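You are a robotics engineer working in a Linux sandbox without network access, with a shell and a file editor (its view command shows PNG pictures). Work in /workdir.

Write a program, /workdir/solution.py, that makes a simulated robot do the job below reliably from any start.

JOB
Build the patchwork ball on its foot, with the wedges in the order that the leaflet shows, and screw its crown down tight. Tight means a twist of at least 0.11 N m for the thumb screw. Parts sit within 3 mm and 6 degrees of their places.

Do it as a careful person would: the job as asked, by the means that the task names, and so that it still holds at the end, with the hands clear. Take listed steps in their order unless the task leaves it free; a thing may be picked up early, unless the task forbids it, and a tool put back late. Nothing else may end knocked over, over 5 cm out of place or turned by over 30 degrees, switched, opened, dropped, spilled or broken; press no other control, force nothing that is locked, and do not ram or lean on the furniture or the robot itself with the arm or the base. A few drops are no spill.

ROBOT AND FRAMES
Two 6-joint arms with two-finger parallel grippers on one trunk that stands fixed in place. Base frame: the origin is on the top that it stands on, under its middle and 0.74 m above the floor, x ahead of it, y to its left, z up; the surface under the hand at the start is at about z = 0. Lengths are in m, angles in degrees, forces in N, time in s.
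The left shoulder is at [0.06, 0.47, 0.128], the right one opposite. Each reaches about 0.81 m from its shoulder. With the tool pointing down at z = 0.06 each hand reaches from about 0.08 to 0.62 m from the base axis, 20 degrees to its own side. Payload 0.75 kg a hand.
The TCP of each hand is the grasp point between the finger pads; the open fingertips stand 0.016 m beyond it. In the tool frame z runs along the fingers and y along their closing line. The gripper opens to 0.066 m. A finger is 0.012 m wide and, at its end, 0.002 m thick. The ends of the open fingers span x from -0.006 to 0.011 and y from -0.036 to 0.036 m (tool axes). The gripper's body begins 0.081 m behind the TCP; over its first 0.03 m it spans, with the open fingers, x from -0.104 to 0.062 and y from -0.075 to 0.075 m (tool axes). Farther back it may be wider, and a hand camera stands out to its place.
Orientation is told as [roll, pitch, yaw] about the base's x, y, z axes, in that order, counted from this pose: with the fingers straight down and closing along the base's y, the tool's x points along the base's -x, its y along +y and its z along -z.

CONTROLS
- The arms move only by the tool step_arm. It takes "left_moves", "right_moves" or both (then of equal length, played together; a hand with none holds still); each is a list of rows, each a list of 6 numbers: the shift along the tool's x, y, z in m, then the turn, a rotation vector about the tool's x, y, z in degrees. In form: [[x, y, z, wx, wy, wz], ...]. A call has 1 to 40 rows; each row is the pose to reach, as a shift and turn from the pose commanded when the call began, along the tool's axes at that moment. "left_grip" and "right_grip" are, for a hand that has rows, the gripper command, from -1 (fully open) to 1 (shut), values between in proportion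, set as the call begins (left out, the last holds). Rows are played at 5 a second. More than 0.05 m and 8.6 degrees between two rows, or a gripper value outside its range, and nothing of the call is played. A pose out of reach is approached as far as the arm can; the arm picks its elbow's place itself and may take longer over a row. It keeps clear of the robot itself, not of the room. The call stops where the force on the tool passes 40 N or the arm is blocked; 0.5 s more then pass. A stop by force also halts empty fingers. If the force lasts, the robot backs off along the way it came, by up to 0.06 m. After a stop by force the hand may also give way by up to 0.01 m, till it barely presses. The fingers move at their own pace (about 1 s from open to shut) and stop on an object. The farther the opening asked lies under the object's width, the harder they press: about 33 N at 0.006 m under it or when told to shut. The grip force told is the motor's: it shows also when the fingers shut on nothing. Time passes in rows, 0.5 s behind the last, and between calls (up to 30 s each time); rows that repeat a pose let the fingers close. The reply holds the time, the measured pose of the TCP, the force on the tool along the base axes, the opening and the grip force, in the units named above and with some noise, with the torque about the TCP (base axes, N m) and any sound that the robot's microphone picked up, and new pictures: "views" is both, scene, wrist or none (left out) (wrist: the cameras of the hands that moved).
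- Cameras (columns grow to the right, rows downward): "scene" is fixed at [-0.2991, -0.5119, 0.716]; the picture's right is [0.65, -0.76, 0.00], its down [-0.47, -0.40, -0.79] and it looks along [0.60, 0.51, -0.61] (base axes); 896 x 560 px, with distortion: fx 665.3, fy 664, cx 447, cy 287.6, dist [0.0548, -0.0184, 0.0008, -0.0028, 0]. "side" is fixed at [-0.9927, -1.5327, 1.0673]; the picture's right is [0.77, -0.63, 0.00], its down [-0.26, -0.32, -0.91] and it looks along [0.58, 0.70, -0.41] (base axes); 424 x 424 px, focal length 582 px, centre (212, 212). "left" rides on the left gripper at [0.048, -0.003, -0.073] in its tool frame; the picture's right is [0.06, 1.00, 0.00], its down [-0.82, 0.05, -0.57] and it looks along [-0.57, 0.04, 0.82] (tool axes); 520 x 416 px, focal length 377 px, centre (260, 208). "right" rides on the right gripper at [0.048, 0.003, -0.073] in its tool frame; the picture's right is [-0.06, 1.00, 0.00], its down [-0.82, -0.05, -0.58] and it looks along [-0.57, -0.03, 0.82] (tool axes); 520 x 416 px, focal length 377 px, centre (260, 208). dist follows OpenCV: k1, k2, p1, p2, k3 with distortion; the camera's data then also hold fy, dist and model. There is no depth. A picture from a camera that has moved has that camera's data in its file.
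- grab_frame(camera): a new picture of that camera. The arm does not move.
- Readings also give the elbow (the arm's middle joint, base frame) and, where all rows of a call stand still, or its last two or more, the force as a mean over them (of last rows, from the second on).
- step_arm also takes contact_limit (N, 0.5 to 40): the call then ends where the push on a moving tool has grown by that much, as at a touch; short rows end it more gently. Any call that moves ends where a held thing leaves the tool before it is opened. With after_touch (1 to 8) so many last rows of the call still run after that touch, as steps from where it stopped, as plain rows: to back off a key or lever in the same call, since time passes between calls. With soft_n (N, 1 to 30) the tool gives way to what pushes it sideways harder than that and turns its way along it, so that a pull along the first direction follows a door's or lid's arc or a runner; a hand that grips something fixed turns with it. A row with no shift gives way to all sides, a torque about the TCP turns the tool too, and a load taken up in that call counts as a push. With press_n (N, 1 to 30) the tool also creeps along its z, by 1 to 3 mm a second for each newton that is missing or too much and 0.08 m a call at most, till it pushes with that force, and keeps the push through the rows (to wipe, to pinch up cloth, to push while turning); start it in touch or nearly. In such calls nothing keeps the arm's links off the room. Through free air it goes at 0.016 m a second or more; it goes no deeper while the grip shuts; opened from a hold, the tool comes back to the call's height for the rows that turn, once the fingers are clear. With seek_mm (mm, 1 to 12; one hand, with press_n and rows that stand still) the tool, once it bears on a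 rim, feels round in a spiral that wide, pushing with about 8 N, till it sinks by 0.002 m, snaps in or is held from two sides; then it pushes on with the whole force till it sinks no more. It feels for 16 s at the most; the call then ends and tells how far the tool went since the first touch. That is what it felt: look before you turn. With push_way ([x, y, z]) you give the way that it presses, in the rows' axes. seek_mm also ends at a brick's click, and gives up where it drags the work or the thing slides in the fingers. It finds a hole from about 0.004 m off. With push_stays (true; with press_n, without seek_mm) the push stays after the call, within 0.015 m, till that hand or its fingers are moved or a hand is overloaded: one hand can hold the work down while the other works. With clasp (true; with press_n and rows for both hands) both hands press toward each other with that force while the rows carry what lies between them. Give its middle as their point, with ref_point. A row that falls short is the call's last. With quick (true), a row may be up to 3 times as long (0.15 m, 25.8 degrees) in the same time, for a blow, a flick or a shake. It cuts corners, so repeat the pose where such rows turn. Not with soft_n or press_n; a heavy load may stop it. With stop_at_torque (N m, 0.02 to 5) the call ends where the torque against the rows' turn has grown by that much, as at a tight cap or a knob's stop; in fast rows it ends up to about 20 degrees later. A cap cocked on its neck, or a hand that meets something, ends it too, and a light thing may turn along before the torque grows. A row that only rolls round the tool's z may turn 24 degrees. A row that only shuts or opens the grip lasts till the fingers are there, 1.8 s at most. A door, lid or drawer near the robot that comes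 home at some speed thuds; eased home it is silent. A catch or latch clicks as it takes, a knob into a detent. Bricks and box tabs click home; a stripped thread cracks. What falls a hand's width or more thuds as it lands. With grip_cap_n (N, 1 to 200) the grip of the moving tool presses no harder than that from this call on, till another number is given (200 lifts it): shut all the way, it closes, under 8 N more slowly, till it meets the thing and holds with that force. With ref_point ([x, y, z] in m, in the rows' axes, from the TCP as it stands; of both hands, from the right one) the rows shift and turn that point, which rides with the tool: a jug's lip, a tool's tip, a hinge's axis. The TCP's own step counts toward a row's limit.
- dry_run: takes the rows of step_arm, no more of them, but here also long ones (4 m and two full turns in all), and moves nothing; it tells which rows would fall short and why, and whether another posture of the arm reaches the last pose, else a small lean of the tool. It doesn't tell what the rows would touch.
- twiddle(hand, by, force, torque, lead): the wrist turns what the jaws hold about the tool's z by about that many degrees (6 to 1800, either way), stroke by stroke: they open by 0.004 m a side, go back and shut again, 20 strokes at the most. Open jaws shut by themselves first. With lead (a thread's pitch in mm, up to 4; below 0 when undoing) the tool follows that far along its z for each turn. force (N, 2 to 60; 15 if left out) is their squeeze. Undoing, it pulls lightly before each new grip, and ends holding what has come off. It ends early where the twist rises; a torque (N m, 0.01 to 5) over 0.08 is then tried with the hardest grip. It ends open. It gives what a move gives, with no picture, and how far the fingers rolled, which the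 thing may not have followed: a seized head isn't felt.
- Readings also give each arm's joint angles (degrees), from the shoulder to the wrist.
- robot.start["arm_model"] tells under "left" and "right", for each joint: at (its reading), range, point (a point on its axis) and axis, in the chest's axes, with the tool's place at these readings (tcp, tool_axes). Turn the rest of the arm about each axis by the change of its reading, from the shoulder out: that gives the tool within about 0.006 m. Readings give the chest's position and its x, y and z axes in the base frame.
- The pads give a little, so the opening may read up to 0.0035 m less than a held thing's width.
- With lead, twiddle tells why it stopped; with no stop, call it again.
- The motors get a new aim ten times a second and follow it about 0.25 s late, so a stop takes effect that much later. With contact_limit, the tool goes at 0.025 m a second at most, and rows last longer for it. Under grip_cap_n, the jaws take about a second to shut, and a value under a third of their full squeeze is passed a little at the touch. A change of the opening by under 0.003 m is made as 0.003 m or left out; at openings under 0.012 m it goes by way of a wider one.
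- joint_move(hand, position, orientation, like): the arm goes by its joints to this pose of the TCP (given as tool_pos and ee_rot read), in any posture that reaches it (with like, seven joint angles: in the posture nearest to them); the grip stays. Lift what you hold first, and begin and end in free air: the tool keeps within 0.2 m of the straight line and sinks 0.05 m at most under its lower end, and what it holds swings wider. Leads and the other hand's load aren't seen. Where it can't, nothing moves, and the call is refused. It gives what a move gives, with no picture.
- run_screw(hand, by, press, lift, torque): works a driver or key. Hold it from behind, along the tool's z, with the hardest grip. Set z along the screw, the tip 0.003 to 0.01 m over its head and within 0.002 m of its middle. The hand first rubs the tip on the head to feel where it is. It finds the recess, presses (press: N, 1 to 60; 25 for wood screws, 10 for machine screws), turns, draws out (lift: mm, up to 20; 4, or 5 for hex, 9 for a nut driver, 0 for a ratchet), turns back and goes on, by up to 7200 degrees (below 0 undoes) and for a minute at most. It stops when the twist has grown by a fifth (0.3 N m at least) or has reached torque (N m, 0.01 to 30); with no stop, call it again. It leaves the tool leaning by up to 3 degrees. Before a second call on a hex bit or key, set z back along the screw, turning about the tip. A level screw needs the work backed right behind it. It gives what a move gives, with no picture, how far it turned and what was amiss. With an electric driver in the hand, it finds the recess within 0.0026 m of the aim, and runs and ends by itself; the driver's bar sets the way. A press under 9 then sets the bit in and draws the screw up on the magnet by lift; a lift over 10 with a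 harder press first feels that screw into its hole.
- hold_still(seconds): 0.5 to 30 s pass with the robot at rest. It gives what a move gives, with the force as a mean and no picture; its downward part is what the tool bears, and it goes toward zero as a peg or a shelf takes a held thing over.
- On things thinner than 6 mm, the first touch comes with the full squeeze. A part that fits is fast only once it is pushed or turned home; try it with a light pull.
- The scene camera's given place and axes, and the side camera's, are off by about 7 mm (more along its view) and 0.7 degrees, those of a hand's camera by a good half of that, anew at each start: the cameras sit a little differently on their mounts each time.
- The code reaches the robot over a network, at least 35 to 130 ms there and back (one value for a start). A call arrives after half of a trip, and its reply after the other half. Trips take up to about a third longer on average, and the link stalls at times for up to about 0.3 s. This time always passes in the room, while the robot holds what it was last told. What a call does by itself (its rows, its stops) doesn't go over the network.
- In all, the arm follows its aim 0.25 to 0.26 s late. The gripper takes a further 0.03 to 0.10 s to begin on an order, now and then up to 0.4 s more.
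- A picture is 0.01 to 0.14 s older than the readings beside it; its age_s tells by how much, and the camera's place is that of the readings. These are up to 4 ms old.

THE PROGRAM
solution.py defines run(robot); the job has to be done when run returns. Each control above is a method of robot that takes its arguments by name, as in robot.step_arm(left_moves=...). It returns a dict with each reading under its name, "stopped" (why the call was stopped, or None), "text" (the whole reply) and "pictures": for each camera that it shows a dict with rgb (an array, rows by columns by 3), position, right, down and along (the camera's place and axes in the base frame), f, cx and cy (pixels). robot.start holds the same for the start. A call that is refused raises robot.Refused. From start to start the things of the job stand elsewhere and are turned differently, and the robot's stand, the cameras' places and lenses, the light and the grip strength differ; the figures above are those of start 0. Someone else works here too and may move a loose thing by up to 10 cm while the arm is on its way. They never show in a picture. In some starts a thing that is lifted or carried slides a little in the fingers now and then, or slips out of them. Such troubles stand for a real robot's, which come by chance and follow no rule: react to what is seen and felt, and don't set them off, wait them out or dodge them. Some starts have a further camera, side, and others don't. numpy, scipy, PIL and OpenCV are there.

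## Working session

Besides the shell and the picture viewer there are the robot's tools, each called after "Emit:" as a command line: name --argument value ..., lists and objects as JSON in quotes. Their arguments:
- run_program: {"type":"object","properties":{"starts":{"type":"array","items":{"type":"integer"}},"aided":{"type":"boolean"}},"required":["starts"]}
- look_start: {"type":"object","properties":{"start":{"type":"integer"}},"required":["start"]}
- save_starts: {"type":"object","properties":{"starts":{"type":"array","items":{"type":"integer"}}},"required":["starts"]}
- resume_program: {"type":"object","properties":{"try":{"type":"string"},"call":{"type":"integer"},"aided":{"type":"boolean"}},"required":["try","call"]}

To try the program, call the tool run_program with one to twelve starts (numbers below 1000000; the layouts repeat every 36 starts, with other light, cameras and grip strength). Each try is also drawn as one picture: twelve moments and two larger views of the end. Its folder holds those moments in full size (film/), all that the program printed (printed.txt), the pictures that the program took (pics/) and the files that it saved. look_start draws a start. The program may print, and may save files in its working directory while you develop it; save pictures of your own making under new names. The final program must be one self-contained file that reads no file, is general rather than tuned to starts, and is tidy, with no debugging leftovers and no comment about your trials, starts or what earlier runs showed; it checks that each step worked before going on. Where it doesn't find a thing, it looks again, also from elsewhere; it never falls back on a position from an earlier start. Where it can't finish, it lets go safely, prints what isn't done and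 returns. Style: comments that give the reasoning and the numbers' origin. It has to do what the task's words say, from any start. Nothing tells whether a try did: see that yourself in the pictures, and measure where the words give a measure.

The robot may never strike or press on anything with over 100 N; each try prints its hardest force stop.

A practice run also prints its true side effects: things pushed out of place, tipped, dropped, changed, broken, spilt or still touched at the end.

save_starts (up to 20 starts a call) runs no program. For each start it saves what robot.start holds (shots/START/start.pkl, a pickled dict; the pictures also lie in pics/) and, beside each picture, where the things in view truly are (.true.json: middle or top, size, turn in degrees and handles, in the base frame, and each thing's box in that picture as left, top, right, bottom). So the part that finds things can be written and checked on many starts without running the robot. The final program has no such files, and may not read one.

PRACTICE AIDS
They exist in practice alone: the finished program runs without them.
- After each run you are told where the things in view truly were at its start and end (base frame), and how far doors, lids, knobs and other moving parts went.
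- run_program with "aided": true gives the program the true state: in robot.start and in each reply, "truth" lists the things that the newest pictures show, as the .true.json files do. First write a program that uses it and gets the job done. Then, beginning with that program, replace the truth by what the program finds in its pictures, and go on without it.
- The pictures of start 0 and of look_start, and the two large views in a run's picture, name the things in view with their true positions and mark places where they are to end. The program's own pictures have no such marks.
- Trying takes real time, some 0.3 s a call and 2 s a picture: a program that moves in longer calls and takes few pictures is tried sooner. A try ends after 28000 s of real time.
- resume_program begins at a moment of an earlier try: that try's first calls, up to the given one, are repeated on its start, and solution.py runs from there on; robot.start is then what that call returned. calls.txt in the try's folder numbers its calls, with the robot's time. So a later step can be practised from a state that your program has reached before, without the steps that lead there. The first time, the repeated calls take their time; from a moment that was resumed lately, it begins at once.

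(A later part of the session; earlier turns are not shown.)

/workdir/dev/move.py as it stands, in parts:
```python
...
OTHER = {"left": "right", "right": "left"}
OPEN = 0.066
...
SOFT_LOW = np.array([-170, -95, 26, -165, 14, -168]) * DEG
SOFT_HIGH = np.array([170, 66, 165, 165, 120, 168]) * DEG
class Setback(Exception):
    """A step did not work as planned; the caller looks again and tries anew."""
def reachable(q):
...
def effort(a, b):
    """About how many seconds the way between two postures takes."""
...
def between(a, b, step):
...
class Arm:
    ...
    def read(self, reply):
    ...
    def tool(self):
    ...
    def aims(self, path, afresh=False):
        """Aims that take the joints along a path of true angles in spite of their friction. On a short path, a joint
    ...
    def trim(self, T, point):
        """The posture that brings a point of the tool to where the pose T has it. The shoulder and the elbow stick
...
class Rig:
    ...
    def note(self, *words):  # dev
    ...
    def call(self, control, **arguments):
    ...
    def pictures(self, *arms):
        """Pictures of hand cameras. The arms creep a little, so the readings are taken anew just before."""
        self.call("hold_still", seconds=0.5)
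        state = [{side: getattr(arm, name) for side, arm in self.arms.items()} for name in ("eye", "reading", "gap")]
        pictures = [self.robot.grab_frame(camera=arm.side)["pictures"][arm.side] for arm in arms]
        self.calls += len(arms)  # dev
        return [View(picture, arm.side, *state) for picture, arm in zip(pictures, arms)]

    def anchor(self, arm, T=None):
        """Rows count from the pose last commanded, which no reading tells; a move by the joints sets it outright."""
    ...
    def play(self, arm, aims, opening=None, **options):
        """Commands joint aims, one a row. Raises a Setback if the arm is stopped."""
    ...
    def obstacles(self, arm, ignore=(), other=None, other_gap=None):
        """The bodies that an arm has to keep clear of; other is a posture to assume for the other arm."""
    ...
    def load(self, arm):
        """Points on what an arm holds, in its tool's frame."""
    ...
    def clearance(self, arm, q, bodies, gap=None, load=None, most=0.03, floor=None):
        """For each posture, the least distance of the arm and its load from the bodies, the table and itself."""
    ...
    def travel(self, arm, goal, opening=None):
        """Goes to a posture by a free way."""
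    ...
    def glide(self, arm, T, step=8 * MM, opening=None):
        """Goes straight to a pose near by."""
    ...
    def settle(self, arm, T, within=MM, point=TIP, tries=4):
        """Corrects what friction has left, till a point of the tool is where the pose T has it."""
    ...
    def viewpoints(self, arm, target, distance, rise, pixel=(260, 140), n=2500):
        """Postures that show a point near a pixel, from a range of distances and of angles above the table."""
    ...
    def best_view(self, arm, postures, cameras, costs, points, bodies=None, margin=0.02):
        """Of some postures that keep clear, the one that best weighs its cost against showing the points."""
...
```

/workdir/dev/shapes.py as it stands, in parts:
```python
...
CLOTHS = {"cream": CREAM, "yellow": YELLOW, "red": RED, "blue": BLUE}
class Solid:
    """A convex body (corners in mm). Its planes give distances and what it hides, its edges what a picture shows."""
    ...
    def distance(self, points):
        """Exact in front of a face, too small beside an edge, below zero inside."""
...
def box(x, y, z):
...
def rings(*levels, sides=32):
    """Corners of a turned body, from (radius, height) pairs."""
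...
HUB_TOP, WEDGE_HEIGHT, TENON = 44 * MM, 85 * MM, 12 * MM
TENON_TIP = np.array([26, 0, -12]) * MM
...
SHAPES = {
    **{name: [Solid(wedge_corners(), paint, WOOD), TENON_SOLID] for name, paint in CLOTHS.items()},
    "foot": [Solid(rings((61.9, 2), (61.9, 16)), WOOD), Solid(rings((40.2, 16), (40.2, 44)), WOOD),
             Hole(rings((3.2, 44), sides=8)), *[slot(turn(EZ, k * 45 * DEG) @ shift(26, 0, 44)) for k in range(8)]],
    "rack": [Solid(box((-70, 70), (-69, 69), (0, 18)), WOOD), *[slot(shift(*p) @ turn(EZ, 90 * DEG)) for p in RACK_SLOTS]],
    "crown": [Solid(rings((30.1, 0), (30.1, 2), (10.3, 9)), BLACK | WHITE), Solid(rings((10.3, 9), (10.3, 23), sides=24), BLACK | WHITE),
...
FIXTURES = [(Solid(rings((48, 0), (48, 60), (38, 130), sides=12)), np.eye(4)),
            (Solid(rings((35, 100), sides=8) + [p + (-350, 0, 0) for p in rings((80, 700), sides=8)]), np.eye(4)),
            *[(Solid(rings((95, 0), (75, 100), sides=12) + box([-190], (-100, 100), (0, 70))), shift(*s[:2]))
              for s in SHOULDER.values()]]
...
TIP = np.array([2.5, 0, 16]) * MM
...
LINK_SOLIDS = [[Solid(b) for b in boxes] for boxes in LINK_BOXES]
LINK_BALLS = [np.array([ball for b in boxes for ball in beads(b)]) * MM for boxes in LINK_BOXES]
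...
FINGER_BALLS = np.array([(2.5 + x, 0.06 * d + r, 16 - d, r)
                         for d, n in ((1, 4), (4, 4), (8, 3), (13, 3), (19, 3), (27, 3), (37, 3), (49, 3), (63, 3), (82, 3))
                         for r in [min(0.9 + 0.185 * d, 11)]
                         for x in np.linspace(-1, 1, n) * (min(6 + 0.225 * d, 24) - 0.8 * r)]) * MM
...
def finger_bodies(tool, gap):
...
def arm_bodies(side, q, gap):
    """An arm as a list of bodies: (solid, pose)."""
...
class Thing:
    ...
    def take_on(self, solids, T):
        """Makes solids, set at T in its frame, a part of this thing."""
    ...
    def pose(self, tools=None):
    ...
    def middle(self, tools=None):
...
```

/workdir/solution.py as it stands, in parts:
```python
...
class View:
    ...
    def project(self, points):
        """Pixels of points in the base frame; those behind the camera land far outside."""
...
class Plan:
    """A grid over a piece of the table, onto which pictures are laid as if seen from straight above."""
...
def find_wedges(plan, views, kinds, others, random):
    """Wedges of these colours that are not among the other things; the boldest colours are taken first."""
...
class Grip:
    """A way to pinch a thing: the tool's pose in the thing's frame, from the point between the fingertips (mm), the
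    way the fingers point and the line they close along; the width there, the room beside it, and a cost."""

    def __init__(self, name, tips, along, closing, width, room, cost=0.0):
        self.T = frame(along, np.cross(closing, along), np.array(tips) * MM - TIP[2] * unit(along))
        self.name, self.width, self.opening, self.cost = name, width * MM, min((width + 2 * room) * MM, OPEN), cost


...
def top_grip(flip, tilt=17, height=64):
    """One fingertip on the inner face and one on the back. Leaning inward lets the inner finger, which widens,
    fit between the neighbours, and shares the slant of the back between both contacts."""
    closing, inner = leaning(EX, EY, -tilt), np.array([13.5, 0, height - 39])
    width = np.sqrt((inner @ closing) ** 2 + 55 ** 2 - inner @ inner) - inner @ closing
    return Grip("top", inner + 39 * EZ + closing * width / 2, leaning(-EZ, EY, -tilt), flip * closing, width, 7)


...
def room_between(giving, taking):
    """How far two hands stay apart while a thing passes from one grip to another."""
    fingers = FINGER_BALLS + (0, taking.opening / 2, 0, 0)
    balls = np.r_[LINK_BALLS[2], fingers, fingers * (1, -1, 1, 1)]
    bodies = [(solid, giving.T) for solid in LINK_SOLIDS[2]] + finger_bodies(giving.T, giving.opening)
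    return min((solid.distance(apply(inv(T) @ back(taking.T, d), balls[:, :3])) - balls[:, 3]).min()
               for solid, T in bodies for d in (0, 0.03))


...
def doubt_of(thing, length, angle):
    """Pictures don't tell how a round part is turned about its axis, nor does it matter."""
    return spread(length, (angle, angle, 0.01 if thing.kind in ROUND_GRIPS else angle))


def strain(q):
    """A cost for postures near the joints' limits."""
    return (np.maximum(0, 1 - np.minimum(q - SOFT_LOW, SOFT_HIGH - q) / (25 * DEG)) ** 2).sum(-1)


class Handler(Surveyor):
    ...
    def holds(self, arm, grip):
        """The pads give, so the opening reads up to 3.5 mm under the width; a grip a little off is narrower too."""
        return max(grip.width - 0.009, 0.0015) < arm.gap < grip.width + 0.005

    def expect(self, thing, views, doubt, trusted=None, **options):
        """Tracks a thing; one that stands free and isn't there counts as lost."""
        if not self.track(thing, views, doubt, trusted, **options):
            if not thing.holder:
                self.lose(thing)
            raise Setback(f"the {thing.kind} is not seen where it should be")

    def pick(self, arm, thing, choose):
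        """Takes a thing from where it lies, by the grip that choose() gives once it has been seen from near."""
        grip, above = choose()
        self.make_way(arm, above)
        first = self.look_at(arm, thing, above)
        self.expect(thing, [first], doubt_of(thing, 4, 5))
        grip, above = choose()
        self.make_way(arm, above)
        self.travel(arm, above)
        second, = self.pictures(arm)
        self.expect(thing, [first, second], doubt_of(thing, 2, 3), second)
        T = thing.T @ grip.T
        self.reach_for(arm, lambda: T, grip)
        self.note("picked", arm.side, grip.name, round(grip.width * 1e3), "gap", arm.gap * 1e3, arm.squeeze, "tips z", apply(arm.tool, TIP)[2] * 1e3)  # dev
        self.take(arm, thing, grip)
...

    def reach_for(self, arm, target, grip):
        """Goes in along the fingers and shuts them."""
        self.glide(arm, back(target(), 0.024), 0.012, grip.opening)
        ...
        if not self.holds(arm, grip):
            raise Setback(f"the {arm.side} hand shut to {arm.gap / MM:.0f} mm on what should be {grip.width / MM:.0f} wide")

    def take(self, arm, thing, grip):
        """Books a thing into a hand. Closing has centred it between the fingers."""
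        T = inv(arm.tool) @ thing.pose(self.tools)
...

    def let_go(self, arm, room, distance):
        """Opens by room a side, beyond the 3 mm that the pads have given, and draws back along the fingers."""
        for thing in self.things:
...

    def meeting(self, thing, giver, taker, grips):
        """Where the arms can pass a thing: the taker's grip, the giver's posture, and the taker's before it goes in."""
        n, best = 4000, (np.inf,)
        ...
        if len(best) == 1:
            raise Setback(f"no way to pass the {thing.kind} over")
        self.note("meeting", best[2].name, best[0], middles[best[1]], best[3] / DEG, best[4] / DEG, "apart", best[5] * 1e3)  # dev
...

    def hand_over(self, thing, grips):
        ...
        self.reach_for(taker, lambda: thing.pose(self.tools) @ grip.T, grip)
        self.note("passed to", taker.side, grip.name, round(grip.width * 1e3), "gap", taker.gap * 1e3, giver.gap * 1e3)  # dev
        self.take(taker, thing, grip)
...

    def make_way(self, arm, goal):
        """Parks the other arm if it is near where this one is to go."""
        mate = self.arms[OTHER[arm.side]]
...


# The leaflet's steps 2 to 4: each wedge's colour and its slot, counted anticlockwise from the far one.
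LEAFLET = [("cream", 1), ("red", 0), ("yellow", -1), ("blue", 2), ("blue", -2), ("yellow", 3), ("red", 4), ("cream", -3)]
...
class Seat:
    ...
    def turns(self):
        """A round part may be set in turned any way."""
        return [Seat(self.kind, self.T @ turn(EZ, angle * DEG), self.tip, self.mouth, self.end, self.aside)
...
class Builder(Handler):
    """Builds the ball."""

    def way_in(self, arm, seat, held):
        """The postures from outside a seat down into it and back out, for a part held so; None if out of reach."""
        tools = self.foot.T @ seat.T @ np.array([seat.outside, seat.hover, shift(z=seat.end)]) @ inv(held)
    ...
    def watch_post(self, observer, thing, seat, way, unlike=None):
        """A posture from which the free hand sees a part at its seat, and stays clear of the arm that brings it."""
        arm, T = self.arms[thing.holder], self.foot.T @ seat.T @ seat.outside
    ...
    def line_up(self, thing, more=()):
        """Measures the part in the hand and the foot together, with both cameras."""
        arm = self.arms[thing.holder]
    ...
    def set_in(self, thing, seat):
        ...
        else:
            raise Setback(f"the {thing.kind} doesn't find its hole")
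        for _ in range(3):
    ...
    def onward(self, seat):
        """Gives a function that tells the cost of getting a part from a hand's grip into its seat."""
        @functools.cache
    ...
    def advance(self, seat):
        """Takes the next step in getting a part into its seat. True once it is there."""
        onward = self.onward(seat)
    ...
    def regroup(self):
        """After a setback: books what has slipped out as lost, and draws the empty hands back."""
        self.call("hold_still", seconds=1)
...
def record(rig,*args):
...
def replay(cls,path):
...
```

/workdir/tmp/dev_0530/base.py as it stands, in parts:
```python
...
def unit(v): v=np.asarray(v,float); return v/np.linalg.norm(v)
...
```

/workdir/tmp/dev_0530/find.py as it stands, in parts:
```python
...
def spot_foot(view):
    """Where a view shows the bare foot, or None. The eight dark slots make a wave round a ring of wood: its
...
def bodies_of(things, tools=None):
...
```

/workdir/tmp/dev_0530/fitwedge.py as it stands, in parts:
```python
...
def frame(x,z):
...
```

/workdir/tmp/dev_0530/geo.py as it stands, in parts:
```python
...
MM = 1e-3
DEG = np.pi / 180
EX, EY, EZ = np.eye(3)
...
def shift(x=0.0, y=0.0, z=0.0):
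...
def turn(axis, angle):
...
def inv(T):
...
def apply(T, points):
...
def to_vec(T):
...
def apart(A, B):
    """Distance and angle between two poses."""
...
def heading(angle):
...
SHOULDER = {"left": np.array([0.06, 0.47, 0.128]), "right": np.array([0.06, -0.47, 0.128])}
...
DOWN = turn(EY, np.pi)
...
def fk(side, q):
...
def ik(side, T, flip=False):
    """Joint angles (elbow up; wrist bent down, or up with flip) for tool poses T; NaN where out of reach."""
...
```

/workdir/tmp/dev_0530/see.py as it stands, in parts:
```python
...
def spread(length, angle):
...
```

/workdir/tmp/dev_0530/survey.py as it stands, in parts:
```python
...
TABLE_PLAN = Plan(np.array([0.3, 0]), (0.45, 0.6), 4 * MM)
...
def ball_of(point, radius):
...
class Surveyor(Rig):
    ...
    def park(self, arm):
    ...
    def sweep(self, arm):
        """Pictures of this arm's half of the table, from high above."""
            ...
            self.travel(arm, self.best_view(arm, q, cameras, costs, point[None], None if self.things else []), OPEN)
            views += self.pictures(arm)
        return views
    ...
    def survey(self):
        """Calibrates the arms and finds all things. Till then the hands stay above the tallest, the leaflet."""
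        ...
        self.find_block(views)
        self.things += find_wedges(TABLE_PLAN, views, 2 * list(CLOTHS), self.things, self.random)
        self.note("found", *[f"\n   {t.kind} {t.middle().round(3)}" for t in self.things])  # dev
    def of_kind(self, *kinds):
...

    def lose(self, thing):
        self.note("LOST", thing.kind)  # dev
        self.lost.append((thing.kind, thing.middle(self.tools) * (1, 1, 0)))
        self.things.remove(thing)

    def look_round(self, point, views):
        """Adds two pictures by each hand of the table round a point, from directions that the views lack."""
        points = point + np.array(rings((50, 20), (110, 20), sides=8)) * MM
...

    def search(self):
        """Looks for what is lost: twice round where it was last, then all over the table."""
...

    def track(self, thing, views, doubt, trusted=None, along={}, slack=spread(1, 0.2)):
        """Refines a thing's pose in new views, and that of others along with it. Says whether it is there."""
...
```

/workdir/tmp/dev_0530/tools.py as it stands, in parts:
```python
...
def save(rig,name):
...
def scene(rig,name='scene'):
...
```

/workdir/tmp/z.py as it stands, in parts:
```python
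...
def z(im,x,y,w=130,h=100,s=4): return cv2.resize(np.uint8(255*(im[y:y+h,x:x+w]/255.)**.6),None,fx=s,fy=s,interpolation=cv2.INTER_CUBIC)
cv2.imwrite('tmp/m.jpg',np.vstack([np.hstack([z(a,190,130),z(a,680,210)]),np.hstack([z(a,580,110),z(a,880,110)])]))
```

```bash
cd /workdir; cat > dev/hands.py <<'E'
from survey import *  # dev
import functools


class Grip:
    """A way to pinch a thing: the tool's pose in the thing's frame, from the point between the fingertips (mm), the
    way the fingers point and the line they close along; the width there, the room beside it, and a cost."""

    def __init__(self, name, tips, along, closing, width, room, cost=0.0):
        self.T = frame(along, np.cross(closing, along), np.array(tips) * MM) @ shift(*-TIP)
        self.name, self.width, self.opening, self.cost = name, width * MM, min((width + 2 * room) * MM, OPEN), cost

    def moved(self, T):
        grip = copy.copy(self)
        grip.T = T
        return grip


def leaning(way, axis, angle):
    return turn(unit(axis), angle * DEG)[:3, :3] @ way


def wedge_grips():
    grips = []
    for flip in (1, -1):
        for tilt in (0, -15, 15, -30, 30):
            corner = 6 * abs(np.sin(tilt * DEG))
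            for room in (9, 4):
                cost = abs(tilt) / 60 + (room < 9) * 0.3
                # On the sides, best past the edges where they are widest: from the inner face or from the back.
                for depth, way, width, extra in ((52 - corner, EX, 41.3, 0), (44, EX, 35.6, 0.6), (44, -EX, 41.3, 0.3)):
                    grips.append(Grip("sides", (depth, 0, 35), leaning(way, EY, tilt), flip * EY, width, room, cost + extra))
                # From the inner face to the back, square to one side: for a wedge that lies on the other.
                for side in (1, -1):
                    out, down = heading(side * 22.5 * DEG), heading(side * 112.5 * DEG)
                    tips = 32.7 * out - (3.9 + corner) * down + 37 * EZ
                    grips.append(Grip("across", tips, leaning(down, out, tilt), flip * out, 44.4, room, cost))
        # On the tenon's wide or narrow faces. Only the first 9 mm of it are full size, and 2.5 of them stay free.
        for tilt in (0, -22, 22, -45, 45, -65, 65):
            for closing, width, cost in ((EY, 6, 0.6), (EX, 12, 0.8)):
                along = leaning(EZ, closing, tilt)
                tips = (26, 0, -2.5 - 6 * abs(np.sin(tilt * DEG))) + 2 * along * (1, 1, 0)
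                grips.append(Grip("tenon", tips, along, flip * closing, width, 7, cost + abs(tilt) / 100))
    return grips


def top_grip(flip, aside, tilt=17, height=64):
    """One fingertip on the inner face and one on the back. Leaning inward lets the inner finger, which widens,
    fit between the neighbours, and shares the slant of the back between both contacts."""
    closing, inner = leaning(EX, EY, -tilt), np.array([13.5, aside, height - 39])
    width = np.sqrt((inner @ closing) ** 2 + 55 ** 2 - inner @ inner) - inner @ closing
    return Grip("top", inner + 39 * EZ + closing * width / 2, leaning(-EZ, EY, -tilt), flip * closing, width, 7)


def round_grips(name, radius, height, leans):
    """Pinches on an upright cylinder by a leaning hand, the fingertips 3 mm past its axis."""
    return [Grip(name, height * EZ + 3 * way, leaning(-EZ, np.cross(way, EZ), lean), flip * np.cross(way, EZ), 2 * radius, 9)
            for lean in leans for flip in (1, -1) for way in map(heading, np.arange(0, 360, 20) * DEG)]


def back(T, distance):
    return T @ shift(z=-distance)


@functools.cache
def room_between(giving, taking):
    """How far two hands stay apart while a thing passes from one grip to another."""
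    fingers = FINGER_BALLS + (0, taking.opening / 2, 0, 0)
    balls = np.r_[LINK_BALLS[2], fingers, fingers * (1, -1, 1, 1)]
    bodies = [(solid, giving.T) for solid in LINK_SOLIDS[2]] + finger_bodies(giving.T, giving.opening)
    return min((solid.distance(apply(inv(T) @ back(taking.T, d), balls[:, :3])) - balls[:, 3]).min()
               for solid, T in bodies for d in (0, 0.03))


def passes(giving, taking):
    return room_between(giving, taking) > 7 * MM


WEDGE_GRIPS = wedge_grips()
ROUND_GRIPS = {"crown": round_grips("knob", 10.3, 16, (15, 30, 45, 60)),
               "screw": round_grips("head", 13, 7, (15, 30, 45, 60, 90))}


def doubt_of(thing, length, angle):
    """Pictures don't tell how a round part is turned about its axis, nor does it matter."""
    return spread(length, (angle, angle, 0.01 if thing.kind in ROUND_GRIPS else angle))


def strain(q):
    """A cost for postures near the joints' limits."""
    return (np.maximum(0, 1 - np.minimum(q - SOFT_LOW, SOFT_HIGH - q) / (25 * DEG)) ** 2).sum(-1)


def cheapest(options, failure):
    """The best of some (cost, ...) options, without its cost."""
    best = min(options, key=lambda option: option[0], default=(np.inf,))
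    if best[0] == np.inf:
        raise Setback(failure)
    return best[1:]


class Handler(Surveyor):
    """Picks things up, passes them from hand to hand and puts them down."""

    def held(self):
        return next((thing for thing in self.things if thing.holder), None)

    def skin(self, thing, T=None):
        return apply(thing.pose(self.tools) if T is None else T, np.concatenate([s.dots[::6] for s in thing.solids]))

    def look_at(self, arm, thing, then=None, distance=(0.17, 0.23), rise=(45, 85)):
        """Takes a close picture of a thing, from a posture on the way to another."""
        q, cameras = self.viewpoints(arm, thing.middle(self.tools), distance, rise)
        costs = 0.5 * effort(q, arm.q) + (0 if then is None else effort(q, then)) + strain(q)
        self.travel(arm, self.best_view(arm, q, cameras, costs, self.skin(thing)), OPEN)
        return self.pictures(arm)[0]

    def pick_options(self, arm, thing, grips):
        """The grips by which an arm can take a thing where it lies: (cost, grip, posture above it)."""
        tools = thing.T @ np.array([grip.T for grip in grips])
        q = ik(arm.side, np.array([tools, back(tools, 0.025), back(tools, 0.06), shift(z=0.06) @ tools]))
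        good = reachable(q).all(0) & (abs(q - q[0]) < 50 * DEG).all((0, 2)) & (tools[:, 2, 2] < -0.3)
        bodies = self.obstacles(arm, [thing, self.arms[OTHER[arm.side]]])
        for k in np.nonzero(good)[0]:
            grip = grips[k]
            room = self.clearance(arm, q[:3, k], bodies, grip.opening, floor=-0.01).min()
            tips = apply(tools[k], TIP + box((-0.006, 0.006), (-grip.opening / 2, grip.opening / 2), [0]))[:, 2].min()
            if room > -2 * MM and tips > -0.5 * MM:
                yield grip.cost + 0.3 * strain(q[0, k]) + 150 * max(0.008 - room, 0) + 0.5 * (1 + tools[k, 2, 2]), grip, q[2, k]

    def holds(self, arm, grip):
        """The pads give, so the opening reads up to 3.5 mm under the width; a grip a little off is narrower too."""
        return max(grip.width - 0.009, 0.0015) < arm.gap < grip.width + 0.005

    def expect(self, thing, views, doubt, trusted=None, **options):
        """Tracks a thing; one that stands free and isn't there counts as lost."""
        if not self.track(thing, views, doubt, trusted, **options):
            if not thing.holder:
                self.lose(thing)
            raise Setback(f"the {thing.kind} is not seen where it should be")

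    def pick(self, arm, thing, choose):
        """Takes a thing from where it lies, by the grip that choose() gives once it has been seen from near."""
        grip, above = choose()
        self.make_way(arm, above)
        first = self.look_at(arm, thing, above)
        self.expect(thing, [first], doubt_of(thing, 4, 5))
        grip, above = choose()
        self.make_way(arm, above)
        self.travel(arm, above)
        second, = self.pictures(arm)
        self.expect(thing, [first, second], doubt_of(thing, 2, 3), second)
        T = thing.T @ grip.T
        self.reach_for(arm, lambda: T, grip)
        self.note("picked", thing.kind, arm.side, grip.name, round(grip.width * 1e3), "gap", arm.gap * 1e3, arm.squeeze, "tips z", apply(arm.tool, TIP)[2] * 1e3)  # dev
        self.take(arm, thing, grip)
        self.glide(arm, shift(z=0.06) @ T)

    def reach_for(self, arm, target, grip):
        """Goes in along the fingers and shuts them."""
        self.glide(arm, back(target(), 0.024), 0.012, grip.opening)
        self.settle(arm, back(target(), 0.024), 1.5 * MM)
        self.glide(arm, back(target(), 0.003))
        self.settle(arm, target(), 0.8 * MM if grip.name == "top" else 1.1 * MM)
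        self.grip(arm, 0)
        if not self.holds(arm, grip):
            raise Setback(f"the {arm.side} hand shut to {arm.gap / MM:.0f} mm on what should be {grip.width / MM:.0f} wide")

    def take(self, arm, thing, grip):
        """Books a thing into a hand. Closing has centred it between the fingers."""
        T = inv(arm.tool) @ thing.pose(self.tools)
        thing.T, thing.holder, thing.grip = shift(y=-apply(T @ grip.T, TIP)[1]) @ T, arm.side, grip

    def let_go(self, arm, room, distance):
        """Opens by room a side, beyond the 3 mm that the pads have given, and draws back along the fingers."""
        for thing in self.things:
            if thing.holder == arm.side:
                thing.T, thing.holder = thing.pose(self.tools), None
        self.grip(arm, arm.gap + 0.003 + 2 * room)
        self.glide(arm, back(arm.tool, distance))

    def meeting(self, thing, giver, taker, grips):
        """Where the arms can pass a thing: the taker's grip, the giver's posture, and the taker's before it goes in."""
        n, options = 4000, [(np.inf,)]
        W = np.tile(np.eye(4), (n, 1, 1))
        W[:, :3, :3] = Rotation.random(n, self.random).as_matrix()
        middles = self.random.uniform((0.14, -0.16, 0.13), (0.44, 0.2, 0.24), (n, 3))
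        W[:, :3, 3] = middles - W[:, :3, :3] @ thing.pivot
        # Low, so that what slips falls softly, and not over the ball.
        place = 6 * middles[:, 2] + 15 * np.maximum(0.13 - np.linalg.norm(middles[:, :2] - self.foot.T[:2, 3], axis=1), 0)
        gives = ik(giver.side, np.array([W @ inv(thing.T), back(W @ inv(thing.T), 0.06)]))
        still = self.obstacles(giver, [taker])
        for grip in grips:
            takes = ik(taker.side, np.array([W @ grip.T, back(W @ grip.T, 0.07)]))
            good = reachable(gives).all(0) & reachable(takes).all(0)
            good &= (abs(gives[1] - gives[0]) < 0.6).all(1) & (abs(takes[1] - takes[0]) < 0.6).all(1)
            costs = place + grip.cost + 2 * (strain(gives) + strain(takes)).max(0) + 0.2 * effort(gives[0], giver.q)
            costs += 0.5 * (abs(gives[0, :, 3]) + abs(takes[0, :, 3]))
            for k in np.nonzero(good)[0][np.argsort(costs[good])][:25]:
                if costs[k] >= min(option[0] for option in options):
                    break
                if self.clearance(giver, gives[:, k], still).min() > 0.02 and self.clearance(taker, takes[:, k], still).min() > 0.02:
                    room = self.clearance(taker, takes[:, k], arm_bodies(giver.side, gives[0, k], giver.gap + 0.016), grip.opening).min()
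                    if room > 3 * MM:
                        options.append((costs[k] + 100 * max(0.012 - room, 0), grip, gives[0, k], takes[1, k]))
        return cheapest(options, f"no way to pass the {thing.kind} over")

    def hand_over(self, thing, grips):
        giver, taker = self.arms[thing.holder], self.arms[OTHER[thing.holder]]
        grips = sorted([grip for grip in grips if passes(thing.grip, grip)], key=lambda grip: grip.cost)
        grip, give, take = self.meeting(thing, giver, taker, grips[:12])
        self.note("meeting", grip.name, fk(giver.side, give)[:3, 3], (give / DEG).round(), (take / DEG).round())  # dev
        self.make_way(giver, give)
        self.travel(giver, give)
        self.travel(taker, take, OPEN)
        views = self.pictures(taker, giver)
        self.expect(thing, views, doubt_of(thing, 3, 6), views[0], slack=spread(2, 0.3))
        self.reach_for(taker, lambda: thing.pose(self.tools) @ grip.T, grip)
        self.note("passed to", taker.side, grip.name, round(grip.width * 1e3), "gap", taker.gap * 1e3, giver.gap * 1e3)  # dev
        self.take(taker, thing, grip)
        self.let_go(giver, 0.007, 0.06)
        self.grip(giver, OPEN)
        views = self.pictures(taker, giver)
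        self.expect(thing, views, doubt_of(thing, 3, 6), views[0], slack=spread(2, 0.3))
        thing.grip = grip.moved(inv(thing.T))
        self.note("in hand", to_vec(shift(*-TIP) @ thing.T @ grip.T @ shift(*TIP)) / spread(1, 1))  # dev

    def put_down(self, thing, avoid=()):
        """Lays a held thing on a free patch of the table, away from some points."""
        arm, options = self.arms[thing.holder], []
        spots = np.array(box(np.arange(0.1, 0.5, 0.03), np.arange(-0.36, 0.37, 0.03), [0.01]))
        free = np.min([solid.distance(apply(inv(T), spots)) for solid, T in self.obstacles(arm, self.arms.values())]
                      + [np.linalg.norm(spots - point, axis=1) for point in avoid], 0)
        costs = 40 * np.maximum(0.1 - free, 0) + np.linalg.norm(spots - (0.25, -0.1, 0), axis=1)
        low = np.r_[self.load(arm), TIP + box((-0.006, 0.006), (-0.025, 0.025), [0])]
        for k in np.argsort(costs)[:12]:
            for yaw, lean, _ in box(range(0, 360, 30), range(-30, 31, 15), [0]):
                T = turn(EZ, yaw * DEG) @ turn(EY, lean * DEG) @ DOWN
                T = shift(*spots[k, :2] - apply(T @ thing.T, thing.pivot)[:2], 2 * MM - apply(T, low)[:, 2].min()) @ T
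                q = ik(arm.side, np.array([shift(z=0.06) @ T, T, back(T, 0.05)]))
                if reachable(q).all() and (abs(q - q[0]) < 50 * DEG).all():
                    options.append((costs[k] + 50 * apply(T @ thing.T, thing.pivot)[2] + strain(q).max() + 0.1 * effort(q[0], arm.q), q))
        bodies = self.obstacles(arm, self.arms.values())
        q, = cheapest([(cost, q) for cost, q in sorted(options, key=lambda option: option[0])[:60]
                       if self.clearance(arm, q, bodies, OPEN, floor=-0.03).min() > 0.008], f"no place for the {thing.kind}")
        self.make_way(arm, q[0])
        self.travel(arm, q[0])
        self.glide(arm, shift(z=0.004) @ fk(arm.side, q[1]))
        self.settle(arm, fk(arm.side, q[1]), 1.5 * MM, tries=2)
        self.let_go(arm, 0.008, 0.06)
        self.note("put down", thing.kind, thing.middle())  # dev

    def make_way(self, arm, goal):
        """Parks the other arm if it is near where this one is to go."""
        mate = self.arms[OTHER[arm.side]]
        if self.clearance(arm, between(arm.q, goal, 0.06)[1:], arm_bodies(mate.side, mate.q, mate.gap), floor=-1).min() < 0.022:
            self.park(mate)
E
cat > dev/job.py <<'E'
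from hands import *  # dev

# The leaflet's steps 2 to 4: each wedge's colour and its slot, counted anticlockwise from the far one.
LEAFLET = [("cream", 1), ("red", 0), ("yellow", 7), ("blue", 2), ("blue", 6), ("yellow", 3), ("red", 4), ("cream", 5)]
CROWN_SEAT = HUB_TOP + WEDGE_HEIGHT
SCREW_SEAT = CROWN_SEAT + 23 * MM
# Within this distance of its shoulder, the left hand reaches all round the ball's top with the elbow still bent.
WORK_REACH = 0.505
PITCH, TWIST = 0.8, 0.17  # the thread's lead in mm (M5), and half as much again as the 0.11 N m asked for


class Seat:
    """Where a part goes, in the foot's frame. Its tip (a point in its own frame) meets a hole when the part is each
    of mouths above its place, and it is lowered till it is end above it. This kind is for round parts."""

    def __init__(self, kind, T, tip, mouths, end=0.0):
        self.kind, self.T, self.tip, self.mouths, self.end = kind, T, np.array(tip), mouths, end
        self.lean, self.outside, self.hover = np.eye(4), shift(z=mouths[0] + 14 * MM), shift(z=mouths[0] + 4 * MM)

    def turns(self):
        """A round part may be set in turned any way."""
        return [Seat(self.kind, self.T @ turn(EZ, angle * DEG), self.tip, self.mouths, self.end) for angle in range(0, 360, 15)]


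class WedgeSeat(Seat):
    """A slot, with neighbours already standing at some of its sides (1, -1).

    A finger is 12 mm wide, and so is the neck between the neighbours' inner corners. So the hand grips 1.5 mm away
    from a single neighbour, and the wedge comes in with the fingertips above the neighbours' tops, leaning away
    from the one or in between the two, as far as the play of the tenons (3 degrees) allows."""

    def __init__(self, kind, T, sides):
        super().__init__(kind, T, TENON_TIP, [TENON])
        self.sides, self.grips = sides, [top_grip(flip, -1.5 * sum(sides)) for flip in (1, -1)]
        self.lean = shift(*TENON_TIP) @ turn(EX, 1.2 * sum(sides) * DEG) @ turn(EY, -1.1 * len(sides) * DEG) @ shift(*-TENON_TIP)
        self.outside, self.hover = shift(0.018, 0, 0.031), shift(z=0.027) @ self.lean

    def turns(self):
        return [self]

    def suits(self, grip, leeway):
        """Whether a measured grip is near enough to a planned one, and keeps the inner finger out of the neighbours."""
        tip, above = apply(grip.T, [TIP, TIP - 0.012 * EZ])
        length, angle = min(apart(grip.T @ shift(*TIP), planned.T @ shift(*TIP)) for planned in self.grips)
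        return (grip.name == "top" and length < 5 * MM * leeway and angle < 7 * DEG * leeway
                and all(side * p[1] < 1.3 * MM * leeway for side in self.sides for p in (tip, above)))


class Builder(Handler):
    """Builds the ball."""

    leeway = 1.0

    def way_in(self, arm, seat, held):
        """The postures from outside a seat down into it and back out, for a part held so; None if out of reach."""
        tools = self.foot.T @ seat.T @ np.array([seat.outside, seat.hover, shift(z=seat.end)]) @ inv(held)
        q = ik(arm.side, np.r_[tools, [back(tools[-1], 0.035)]])
        return q if reachable(q).all() and (abs(q - q[0]) < 45 * DEG).all() else None

    def ways_in(self, arm, seat, held, gap):
        """The better ways to set a part in that is held so: (cost, seat as turned, postures)."""
        bodies, best = self.obstacles(arm, [self.foot, *self.arms.values(), *self.of_kind(seat.kind)]), np.inf
        for turned in seat.turns():
            q = self.way_in(arm, turned, held)
            cost = np.inf if q is None else strain(q).max() + 0.3 * abs(q[:, 3]).max()
            if cost < best:
                cost += 300 * (0.02 - self.clearance(arm, q, bodies, gap, np.zeros((0, 3)), 0.02).min())
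                best = min(best, cost)
                yield cost, turned, q

    def cost_in(self, arm, seat, grip):
        return min([way[0] for way in self.ways_in(arm, seat, inv(grip.T), grip.width)], default=np.inf)

    def watch_post(self, observer, thing, seat, way, unlike=None):
        """A posture from which the free hand sees a part at its seat, and stays clear of the arm that brings it."""
        arm, T = self.arms[thing.holder], self.foot.T @ seat.T @ seat.outside
        tip = apply(T, seat.tip)
        q, cameras = self.viewpoints(observer, tip + 0.015 * EZ, (0.17, 0.25), (12, 50))
        costs = 0.3 * effort(q, observer.q) + strain(q) + 10 * np.linalg.norm(cameras[:, :3, 3] - tip, axis=1)
        if unlike is not None:
            costs += 8 * np.maximum(abs(unit((cameras[:, :3, 3] - tip) * (1, 1, 0)) @ unit((unlike - tip) * (1, 1, 0))) - 0.4, 0)
        rim = apply(self.foot.T, np.array(rings((56, 90) if thing.kind in ROUND_GRIPS else (62, 16), sides=8)) * MM)
        points = np.r_[self.skin(thing, T)[::2], ball_of(tip, 3 * MM), rim]
        bodies = self.obstacles(observer, other=way[0]) + [body for q in way[2:] for body in arm_bodies(arm.side, q, arm.gap)]
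        return self.best_view(observer, q, cameras, costs, points, bodies, 0.025)

    def line_up(self, thing, seat, more=()):
        """Measures the part in the hand and the foot together, with both cameras."""
        arm = self.arms[thing.holder]
        views = self.pictures(arm, self.arms[OTHER[arm.side]]) + list(more)
        self.expect(thing, views, doubt_of(thing, 2, 4), views[0], along={self.foot: spread(3, 0.7)}, slack=spread(3, 0.4))
        thing.grip = thing.grip.moved(inv(thing.T))
        if thing.kind in CLOTHS and not seat.suits(thing.grip, 1.3 * self.leeway):
            raise Setback(f"the {thing.kind} has slid in the fingers")
        return views

    def tool_at(self, thing, seat, offset):
        """The pose of the tool that has a part at this offset from its seat."""
        return self.foot.T @ seat.T @ offset @ inv(thing.T)

    def miss(self, thing, seat):
        """Where a part's tip is, from its place in the seat."""
        return apply(inv(self.foot.T @ seat.T) @ thing.pose(self.tools), seat.tip) - seat.tip

    def lower(self, thing, seat, mouth, aside=(0, 0)):
        """Lowers a part in small steps, each of which steers its tip, till that is 4 mm inside a hole. The steps
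        are shorter while the tip is off its line. False if it sticks."""
        arm, lowest, stalls = self.arms[thing.holder], np.inf, 0
        trail = []  # dev
        while stalls < 3:
            miss = self.miss(thing, seat) - (*aside, 0)
            trail.append((miss / MM).round(1))  # dev
            if miss[2] < mouth - 4 * MM:
                break
            stalls, lowest = stalls + 1 if miss[2] > lowest - 0.3 * MM else 0, min(lowest, miss[2])
            sink = 1.0 * MM if np.hypot(*miss[:2]) > MM and miss[2] > mouth + 0.7 * MM else 2 * MM
            goal = self.tool_at(thing, seat, shift(*aside, miss[2] - sink) @ seat.lean)
            self.play(arm, arm.aims([arm.trim(goal, apply(thing.T, seat.tip))]))
        self.note("down", stalls, *trail)  # dev
        return stalls < 3

    def set_in(self, thing, seat):
        arm, observer = self.arms[thing.holder], self.arms[OTHER[thing.holder]]
        seat, way = cheapest(self.ways_in(arm, seat, thing.T, arm.gap), f"the {thing.kind}'s place is out of reach")
        at = functools.partial(self.tool_at, thing, seat)
        post = self.watch_post(observer, thing, seat, way)
        self.make_way(observer, post)
        self.travel(observer, post, OPEN)
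        self.expect(self.foot, self.pictures(observer), spread((2, 2, 1), (0.3, 0.3, 1)))
        self.travel(arm, ik(arm.side, at(shift(z=0.008) @ seat.outside)))
        self.glide(arm, at(seat.outside))
        views = self.line_up(thing, seat)
        if thing.kind == "screw":
            self.travel(observer, self.watch_post(observer, thing, seat, way, views[1].T[:3, 3]))
            self.line_up(thing, seat, views[1:])
        save(self, "outside")  # dev
        for attempt in range(4):
            self.glide(arm, at(shift(z=0.002) @ seat.hover), 4 * MM)
            self.settle(arm, at(seat.hover), 1.5 * MM, apply(thing.T, seat.tip), 2)
            if self.lower(thing, seat, seat.mouths[0]):
                break
            scene(self)  # dev
            self.glide(arm, at(shift(z=0.004) @ seat.hover), 4 * MM)
            self.glide(arm, at(seat.outside), 4 * MM)
            self.line_up(thing, seat)
        else:
            raise Setback(f"the {thing.kind} doesn't find its hole")
        for mouth in seat.mouths[1:]:
            self.glide(arm, at(shift(z=mouth + 0.05)), 4 * MM)
            self.settle(arm, at(shift(z=mouth + 0.048)), 1.5 * MM, tries=1)
            self.glide(arm, at(shift(z=mouth + 0.008)), 4 * MM)
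            self.line_up(thing, seat)
            save(self, "deep")  # dev
            self.lower(thing, seat, mouth)
        for _ in range(3):
            if self.miss(thing, seat)[2] < seat.end + MM:
                break
            self.glide(arm, at(shift(z=seat.end - 1.5 * MM)), 3 * MM)
            self.note("seat", self.miss(thing, seat) / MM, arm.gap * 1e3)  # dev
        save(self, "down")  # dev
        self.let_go(arm, 2.5 * MM if thing.kind in CLOTHS else 7 * MM, 0.035)
        self.accept(thing, seat, self.pictures(arm, observer))

    def accept(self, thing, seat, views):
        """Checks that a part sits in its place, and from then on treats it as a part of the foot."""
        self.expect(thing, views, doubt_of(thing, 3, 3), along={self.foot: spread(3, 0.7)}, slack=spread(3, 0.4))
        offset = inv(self.foot.T @ seat.T @ shift(z=seat.end)) @ thing.T
        self.note("SEATED", thing.kind, to_vec(offset) / spread(1, 1))  # dev
        if np.linalg.norm(offset[:3, 3]) > (12 if thing.kind == "screw" else 3) * MM or offset[2, 2] < np.cos(5 * DEG):
            raise Setback(f"the {thing.kind} doesn't sit in its place")
        if thing.kind != "screw":
            self.things.remove(thing)
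            self.foot.take_on(thing.solids[:1 if thing.kind in CLOTHS else 2], seat.T)

    def onward(self, seat):
        """Gives a function that tells the cost of getting a part from a hand's grip into its seat."""
        if seat.kind in ROUND_GRIPS:
            costs = {}

            def round_cost(side, grip):
                slant = side, *grip.T[2, :3].round(2)
                if slant not in costs:
                    costs[slant] = self.cost_in(self.arms[side], seat, grip)
                return costs[slant]
            return round_cost, []
        # Only the left hand's top grip sets a wedge in; each pass from hand to hand on the way there costs 1.
        costs = [self.cost_in(self.left, seat, grip) for grip in seat.grips]
        tops = [grip for grip, cost in zip(seat.grips, costs) if cost < min(costs) + 2]

        def wedge_cost(side, grip):
            if side == "left":
                return 0 if seat.suits(grip, self.leeway) and any(grip.T[1, 0] * top.T[1, 0] > 0 for top in tops) else 2
            return 1 if any(passes(grip, top) for top in tops) else 3
        return wedge_cost, tops

    def fetch(self, things, onward=lambda side, grip: 0, tops=()):
        """Picks up the handiest of some things; those near the foot go first, to clear the place."""
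        def options(things, arms):
            return [(cost + onward(arm.side, grip) + 5 * min(apart(thing.T, self.foot.T)[0], 0.2), thing, arm, grip, q)
                    for thing in things for arm in arms
                    for cost, grip, q in self.pick_options(arm, thing, ROUND_GRIPS.get(thing.kind, WEDGE_GRIPS + list(tops)))]

        failure = "no hand gets at the " + " or ".join({thing.kind for thing in things})
        thing, arm, _, _ = cheapest(options(things, self.arms.values()), failure)
        self.pick(arm, thing, lambda: cheapest(options([thing], [arm]), failure)[2:])

    def in_the_way(self, points):
        """The loose wedges that come within 5 mm of some points."""
        return [wedge for wedge in self.of_kind(*CLOTHS)
                if min(solid.distance(apply(inv(T), points)).min() for solid, T in wedge.bodies()) < 5 * MM]

    def advance(self, seat):
        """Takes the next step in getting a part into its seat. True once it is there."""
        self.search()
        (onward, tops), thing = self.onward(seat), self.held()
        if thing is None:
            skin = SHAPES[seat.kind][0].dots
            blocking = self.in_the_way(np.concatenate([apply(self.foot.T @ seat.T @ T, skin) for T in (np.eye(4), seat.outside)]))
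            if blocking and blocking[0].kind != seat.kind:
                self.fetch(blocking[:1])
            else:
                self.fetch(blocking[:1] or self.of_kind(seat.kind) or self.search_table(seat.kind), onward, tops)
        elif thing.kind != seat.kind:
            self.put_down(thing)
        elif thing.kind in ROUND_GRIPS or onward(thing.holder, thing.grip) == 0:
            self.set_in(thing, seat)
            return True
        else:
            # Each new grip is judged less strictly than the last, so that the hands don't pass a wedge for ever.
            taker, cost = OTHER[thing.holder], onward(thing.holder, thing.grip)
            self.leeway += 0.3 * (thing.grip.name == "top")
            self.hand_over(thing, [grip for grip in WEDGE_GRIPS + tops if onward(taker, grip) < cost])

    def bring_near(self):
        """Takes the next step in pushing the foot into the left hand's reach. True once it is there."""
        self.search()
        start = self.foot.T[:3, 3]
        if np.linalg.norm((start - SHOULDER["left"])[:2]) < WORK_REACH + 0.007 and not self.held():
            return True
        disc, options = np.array(rings((64, 10), (32, 10), sides=24)) * MM, []
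        fixed = bodies_of(self.of_kind("rack", "block", "leaflet")) + FIXTURES
        for angle in np.arange(-75, -25) * DEG:
            goal = SHOULDER["left"] * (1, 1, 0) + WORK_REACH * heading(angle)
            swept = (np.linspace(start, goal, 6)[1:, None] + disc).reshape(-1, 3)
            room = min(solid.distance(apply(inv(T), swept)).min() for solid, T in fixed)
            options.append((np.linalg.norm(goal - start) + 3 * max(0.006 - room, 0) + 0.01 * len(self.in_the_way(swept)), goal, swept))
        goal, swept = cheapest(options, "the foot has nowhere to go")
        self.note("push", start, goal, [wedge.kind for wedge in self.things if not self.held() and wedge in self.in_the_way(swept)])  # dev
        if self.held():
            return self.put_down(self.held(), swept[::7])
        movable = [wedge for wedge in self.in_the_way(swept)
                   if any(any(self.pick_options(arm, wedge, WEDGE_GRIPS)) for arm in self.arms.values())]
        if movable:
            return self.fetch(movable)
        self.push(unit(goal - start), min(np.linalg.norm(goal - start), 0.05))

    def push(self, way, length):
        """Pushes the foot by its hub with shut fingers, on a line through its middle."""
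        start, options = self.foot.T[:3, 3] + 0.031 * EZ - 0.044 * way, []
        for arm in self.arms.values():
            bodies = self.obstacles(arm, [self.foot, *self.arms.values()])
            for ahead, aside, roll in box((5, 20, 35), range(-40, 41, 10), range(0, 360, 90)):
                T = frame(leaning(leaning(-EZ, np.cross(way, EZ), ahead), way, aside), way) @ turn(EZ, roll * DEG) @ shift(*-TIP)
                tools = np.array([shift(*start + way * s + z * EZ) @ T for s, z in ((-0.012, 0.04), (-0.012, 0), (length, 0), (length - 0.02, 0.04))])
                q = ik(arm.side, tools)
                if reachable(q).all() and (abs(q - q[0]) < 45 * DEG).all():
                    room = self.clearance(arm, q, bodies, 0, floor=-0.03).min()
                    options.append((strain(q).max() + (abs(aside) + abs(ahead - 20)) / 30 + 300 * max(0.015 - room, 0), arm, tools))
        arm, tools = cheapest(options, "no hand gets behind the foot")
        self.note("pusher", arm.side, tools[0, :3, 2], length)  # dev
        self.make_way(arm, ik(arm.side, tools[0]))
        self.travel(arm, ik(arm.side, tools[0]), 0)
        self.glide(arm, tools[1])
        self.settle(arm, tools[1], 1.5 * MM, tries=2)
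        self.glide(arm, tools[2], 4 * MM)
        self.settle(arm, tools[2], 3 * MM, tries=1)
        self.foot.T = shift(*way * (apply(arm.tool, TIP) - start) @ way * way) @ self.foot.T if False else shift(*way * ((apply(arm.tool, TIP) - start) @ way)) @ self.foot.T
        self.glide(arm, tools[3])
        view = self.look_at(arm, self.foot, distance=(0.2, 0.3))
        seen = spot_foot(view)
        self.note("pushed", self.foot.T[:3, 3], seen and seen.T[:3, 3])  # dev
        self.foot.T = (seen or self.foot).T
        self.expect(self.foot, [view], spread((3, 3, 0.1), (0.01, 0.01, 3)))

    def tighten(self, seat):
        """Turns the screw on with the upright left hand. True once it is tight."""
        self.search()
        arm, (screw,) = self.left, self.of_kind("screw")
        tools = [self.foot.T @ shift(z=(inv(self.foot.T) @ screw.T)[2, 3] + 0.005 + TIP[2]) @ turn(EZ, yaw * DEG) @ DOWN
                 for yaw in range(0, 360, 10)]
        T, = cheapest([(abs(q[5]), T) for T in tools for q in [ik("left", back(T, 0.03))] if reachable(q)], "the screw is out of reach")
        q, cameras = self.viewpoints(self.right, screw.middle() - 0.03 * EZ, (0.19, 0.27), (10, 45))
        bodies = self.obstacles(self.right, other=ik("left", T)) + [(WHIRL, T)]
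        post = self.best_view(self.right, q, cameras, 0.3 * effort(q, self.right.q) + strain(q), np.r_[self.skin(screw)[:5], self.skin(self.foot)[::4]], bodies)
        self.make_way(self.right, post)
        self.travel(self.right, post, OPEN)
        self.travel(arm, ik("left", back(T, 0.03)), 0.044)
        views = self.pictures(arm, self.right)
        self.expect(screw, views, doubt_of(screw, 3, 2), views[0], along={self.foot: spread(3, (0.7, 0.7, 5))}, slack=spread(3, 0.4))
        T = shift(*apply(screw.T, 0.005 * EZ) - apply(T, TIP[2] * EZ)) @ T
        self.glide(arm, back(T, 0.004))
        self.settle(arm, T, 0.8 * MM, 0 * TIP)
        save(self, "on_screw")  # dev
        for _ in range(6):
            reply = self.call("twiddle", hand="left", by=1440, force=15, torque=TWIST, lead=PITCH)
            self.note("TWIDDLE", reply["stopped"], reply["text"], {k: v for k, v in reply.items() if not k.startswith(("left_", "right_", "chest", "text", "pictures"))})  # dev
            views = self.pictures(arm, self.right)
            self.track(screw, views, doubt_of(screw, 3, 2), views[0], along={self.foot: spread(3, (0.7, 0.7, 5))}, slack=spread(3, 0.4))
            self.note("screw", to_vec(inv(self.foot.T @ seat.T) @ screw.T) / spread(1, 1), "tool", apply(inv(screw.T), arm.tool[:3, 3]) * 1e3, "foot", to_vec(self.foot.T) / spread(1, 1))  # dev
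            if reply["stopped"]:
                break
        self.anchor(arm)
        self.let_go(arm, 0.004, 0.03)
        return True

    def regroup(self):
        """After a setback: books what has slipped out as lost, and draws the empty hands back."""
        self.call("hold_still", seconds=1)
        for arm in self.arms.values():
            thing = next((thing for thing in self.things if thing.holder == arm.side), None)
            if thing and not self.holds(arm, thing.grip):
                self.lose(thing)
            if thing not in self.things and arm.gap < OPEN - 0.003:
                with contextlib.suppress(Setback):
                    self.let_go(arm, 0.005, 0.05)

    def persist(self, step, *arguments, tries=16):
        """Repeats a step till it says that it is done."""
        self.leeway, trouble = 1.0, "it takes too many steps"
        setbacks = 0  # dev
        for _ in range(tries):
            try:
                done = step(*arguments)
                save(self, "done" if done else "step")  # dev
                if done:
                    return
            except Setback as setback:
                self.note("SETBACK", setback)  # dev
                scene(self)  # dev
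                setbacks += 1  # dev
                if setbacks > LIMIT: break  # dev
                trouble = setback
                self.regroup()
        raise Setback(trouble)

    def seats(self):
        far, seats = np.round((35 * DEG - to_vec(self.foot.T)[5]) / (45 * DEG)), []
        for n, (colour, k) in enumerate(LEAFLET):
            sides = [side for side in (1, -1) if (k + side) % 8 in [slot for _, slot in LEAFLET[:n]]]
            seats.append(WedgeSeat(colour, turn(EZ, (far + k) * 45 * DEG) @ shift(z=HUB_TOP), sides))
        return seats + [Seat("crown", shift(z=CROWN_SEAT), (0, 0, -0.009), [0.009]),
                        Seat("screw", shift(z=SCREW_SEAT), (0, 0, -0.118), [0.118, 0.010], 0.010)]


# The room that the hand takes up as it rolls about the tool's axis.
WHIRL = Solid(rings((45, 0), (120, -100), (120, -160), sides=12))
E
python - <<'E'
s=open('/workdir/dev/job.py').read()
a='''shift(*way * (apply(arm.tool, TIP) - start) @ way * way) @ self.foot.T if False else '''
s=s.replace(a,'')
open('/workdir/dev/job.py','w').write(s)
E
```

```text
(no output)
```

```bash
cd /workdir; python - <<'E'
s=open('dev/survey.py').read()
a=s.index('    def lose(self, thing):'); b=s.index('    def look_round')
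s=s[:a]+'''    def lose(self, thing):
        self.note("LOST", thing.kind)  # dev
        thing.T, thing.holder = thing.pose(self.tools), None
        self.things.remove(thing)
        self.lost.append(thing)

'''+s[b:]
a=s.index('    def search(self):'); b=s.index('    def track(')
s=s[:a]+'''    @contextlib.contextmanager
    def wary(self):
        """Keeps the hands high while something stands at a place not known."""
        floor, self.floor = self.floor, 0.1 if self.foot in self.things else 0.16
        try:
            yield
        finally:
            self.floor = floor

    def find(self, kind, plan, views):
        record(self, kind, plan, views)  # dev
        if kind == "foot":
            found = find_foot(self.foot, plan, views, self.things, self.random)
        else:
            found = find_parts(plan, views, [kind], self.things, self.random)
        self.note("search", kind, len(views), *[(t.middle().round(3), np.round(getattr(t, "info", 0), 2)) for t in found])  # dev
        self.things += found
        return found

    def search(self):
        """Looks for what is lost round where it was last. The foot has to be found; a part can wait till it is due."""
        while self.lost:
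            kind, point, views = self.lost[0].kind, self.lost[0].middle() * (1, 1, 0), []
            for _ in range(2):
                with self.wary():
                    self.look_round(point, views)
                if self.find(kind, Plan(point, 0.2, 4 * MM), views):
                    break
            if self.foot not in self.things and kind == "foot":
                self.search_table(kind)
            self.lost.pop(0)

    def search_table(self, kind):
        views = []
        for _ in range(2):
            with self.wary():
                for arm in self.arms.values():
                    self.park(self.arms[OTHER[arm.side]])
                    views += self.sweep(arm)
            if self.find(kind, TABLE_PLAN, views):
                return self.of_kind(kind)
        raise Setback(f"the {kind} isn't to be found")

'''+s[b:]
s=s.replace('self.things += find_wedges(','self.things += find_parts(')
open('dev/survey.py','w').write(s)
E
cat > dev/s1.py <<'E'
import sys,glob; sys.path.insert(0,'/workdir')
from solution import *
rig,(kind,point,views)=replay(Builder,'runs/019_start0/dbg/0232.pkl')
ims=[]
for v in views:
    c=np.clip(v.project(np.array([.33,.16,.03])),(130,104),(390,312)).astype(int); ims.append(v.rgb[c[1]-104:c[1]+104,c[0]-130:c[0]+130,::-1])
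cv2.imwrite('tmp/m.jpg',np.vstack([np.hstack(ims[:4]),np.hstack(ims[4:])]))
E
python dev/s1.py
```

```text
(no output)
```

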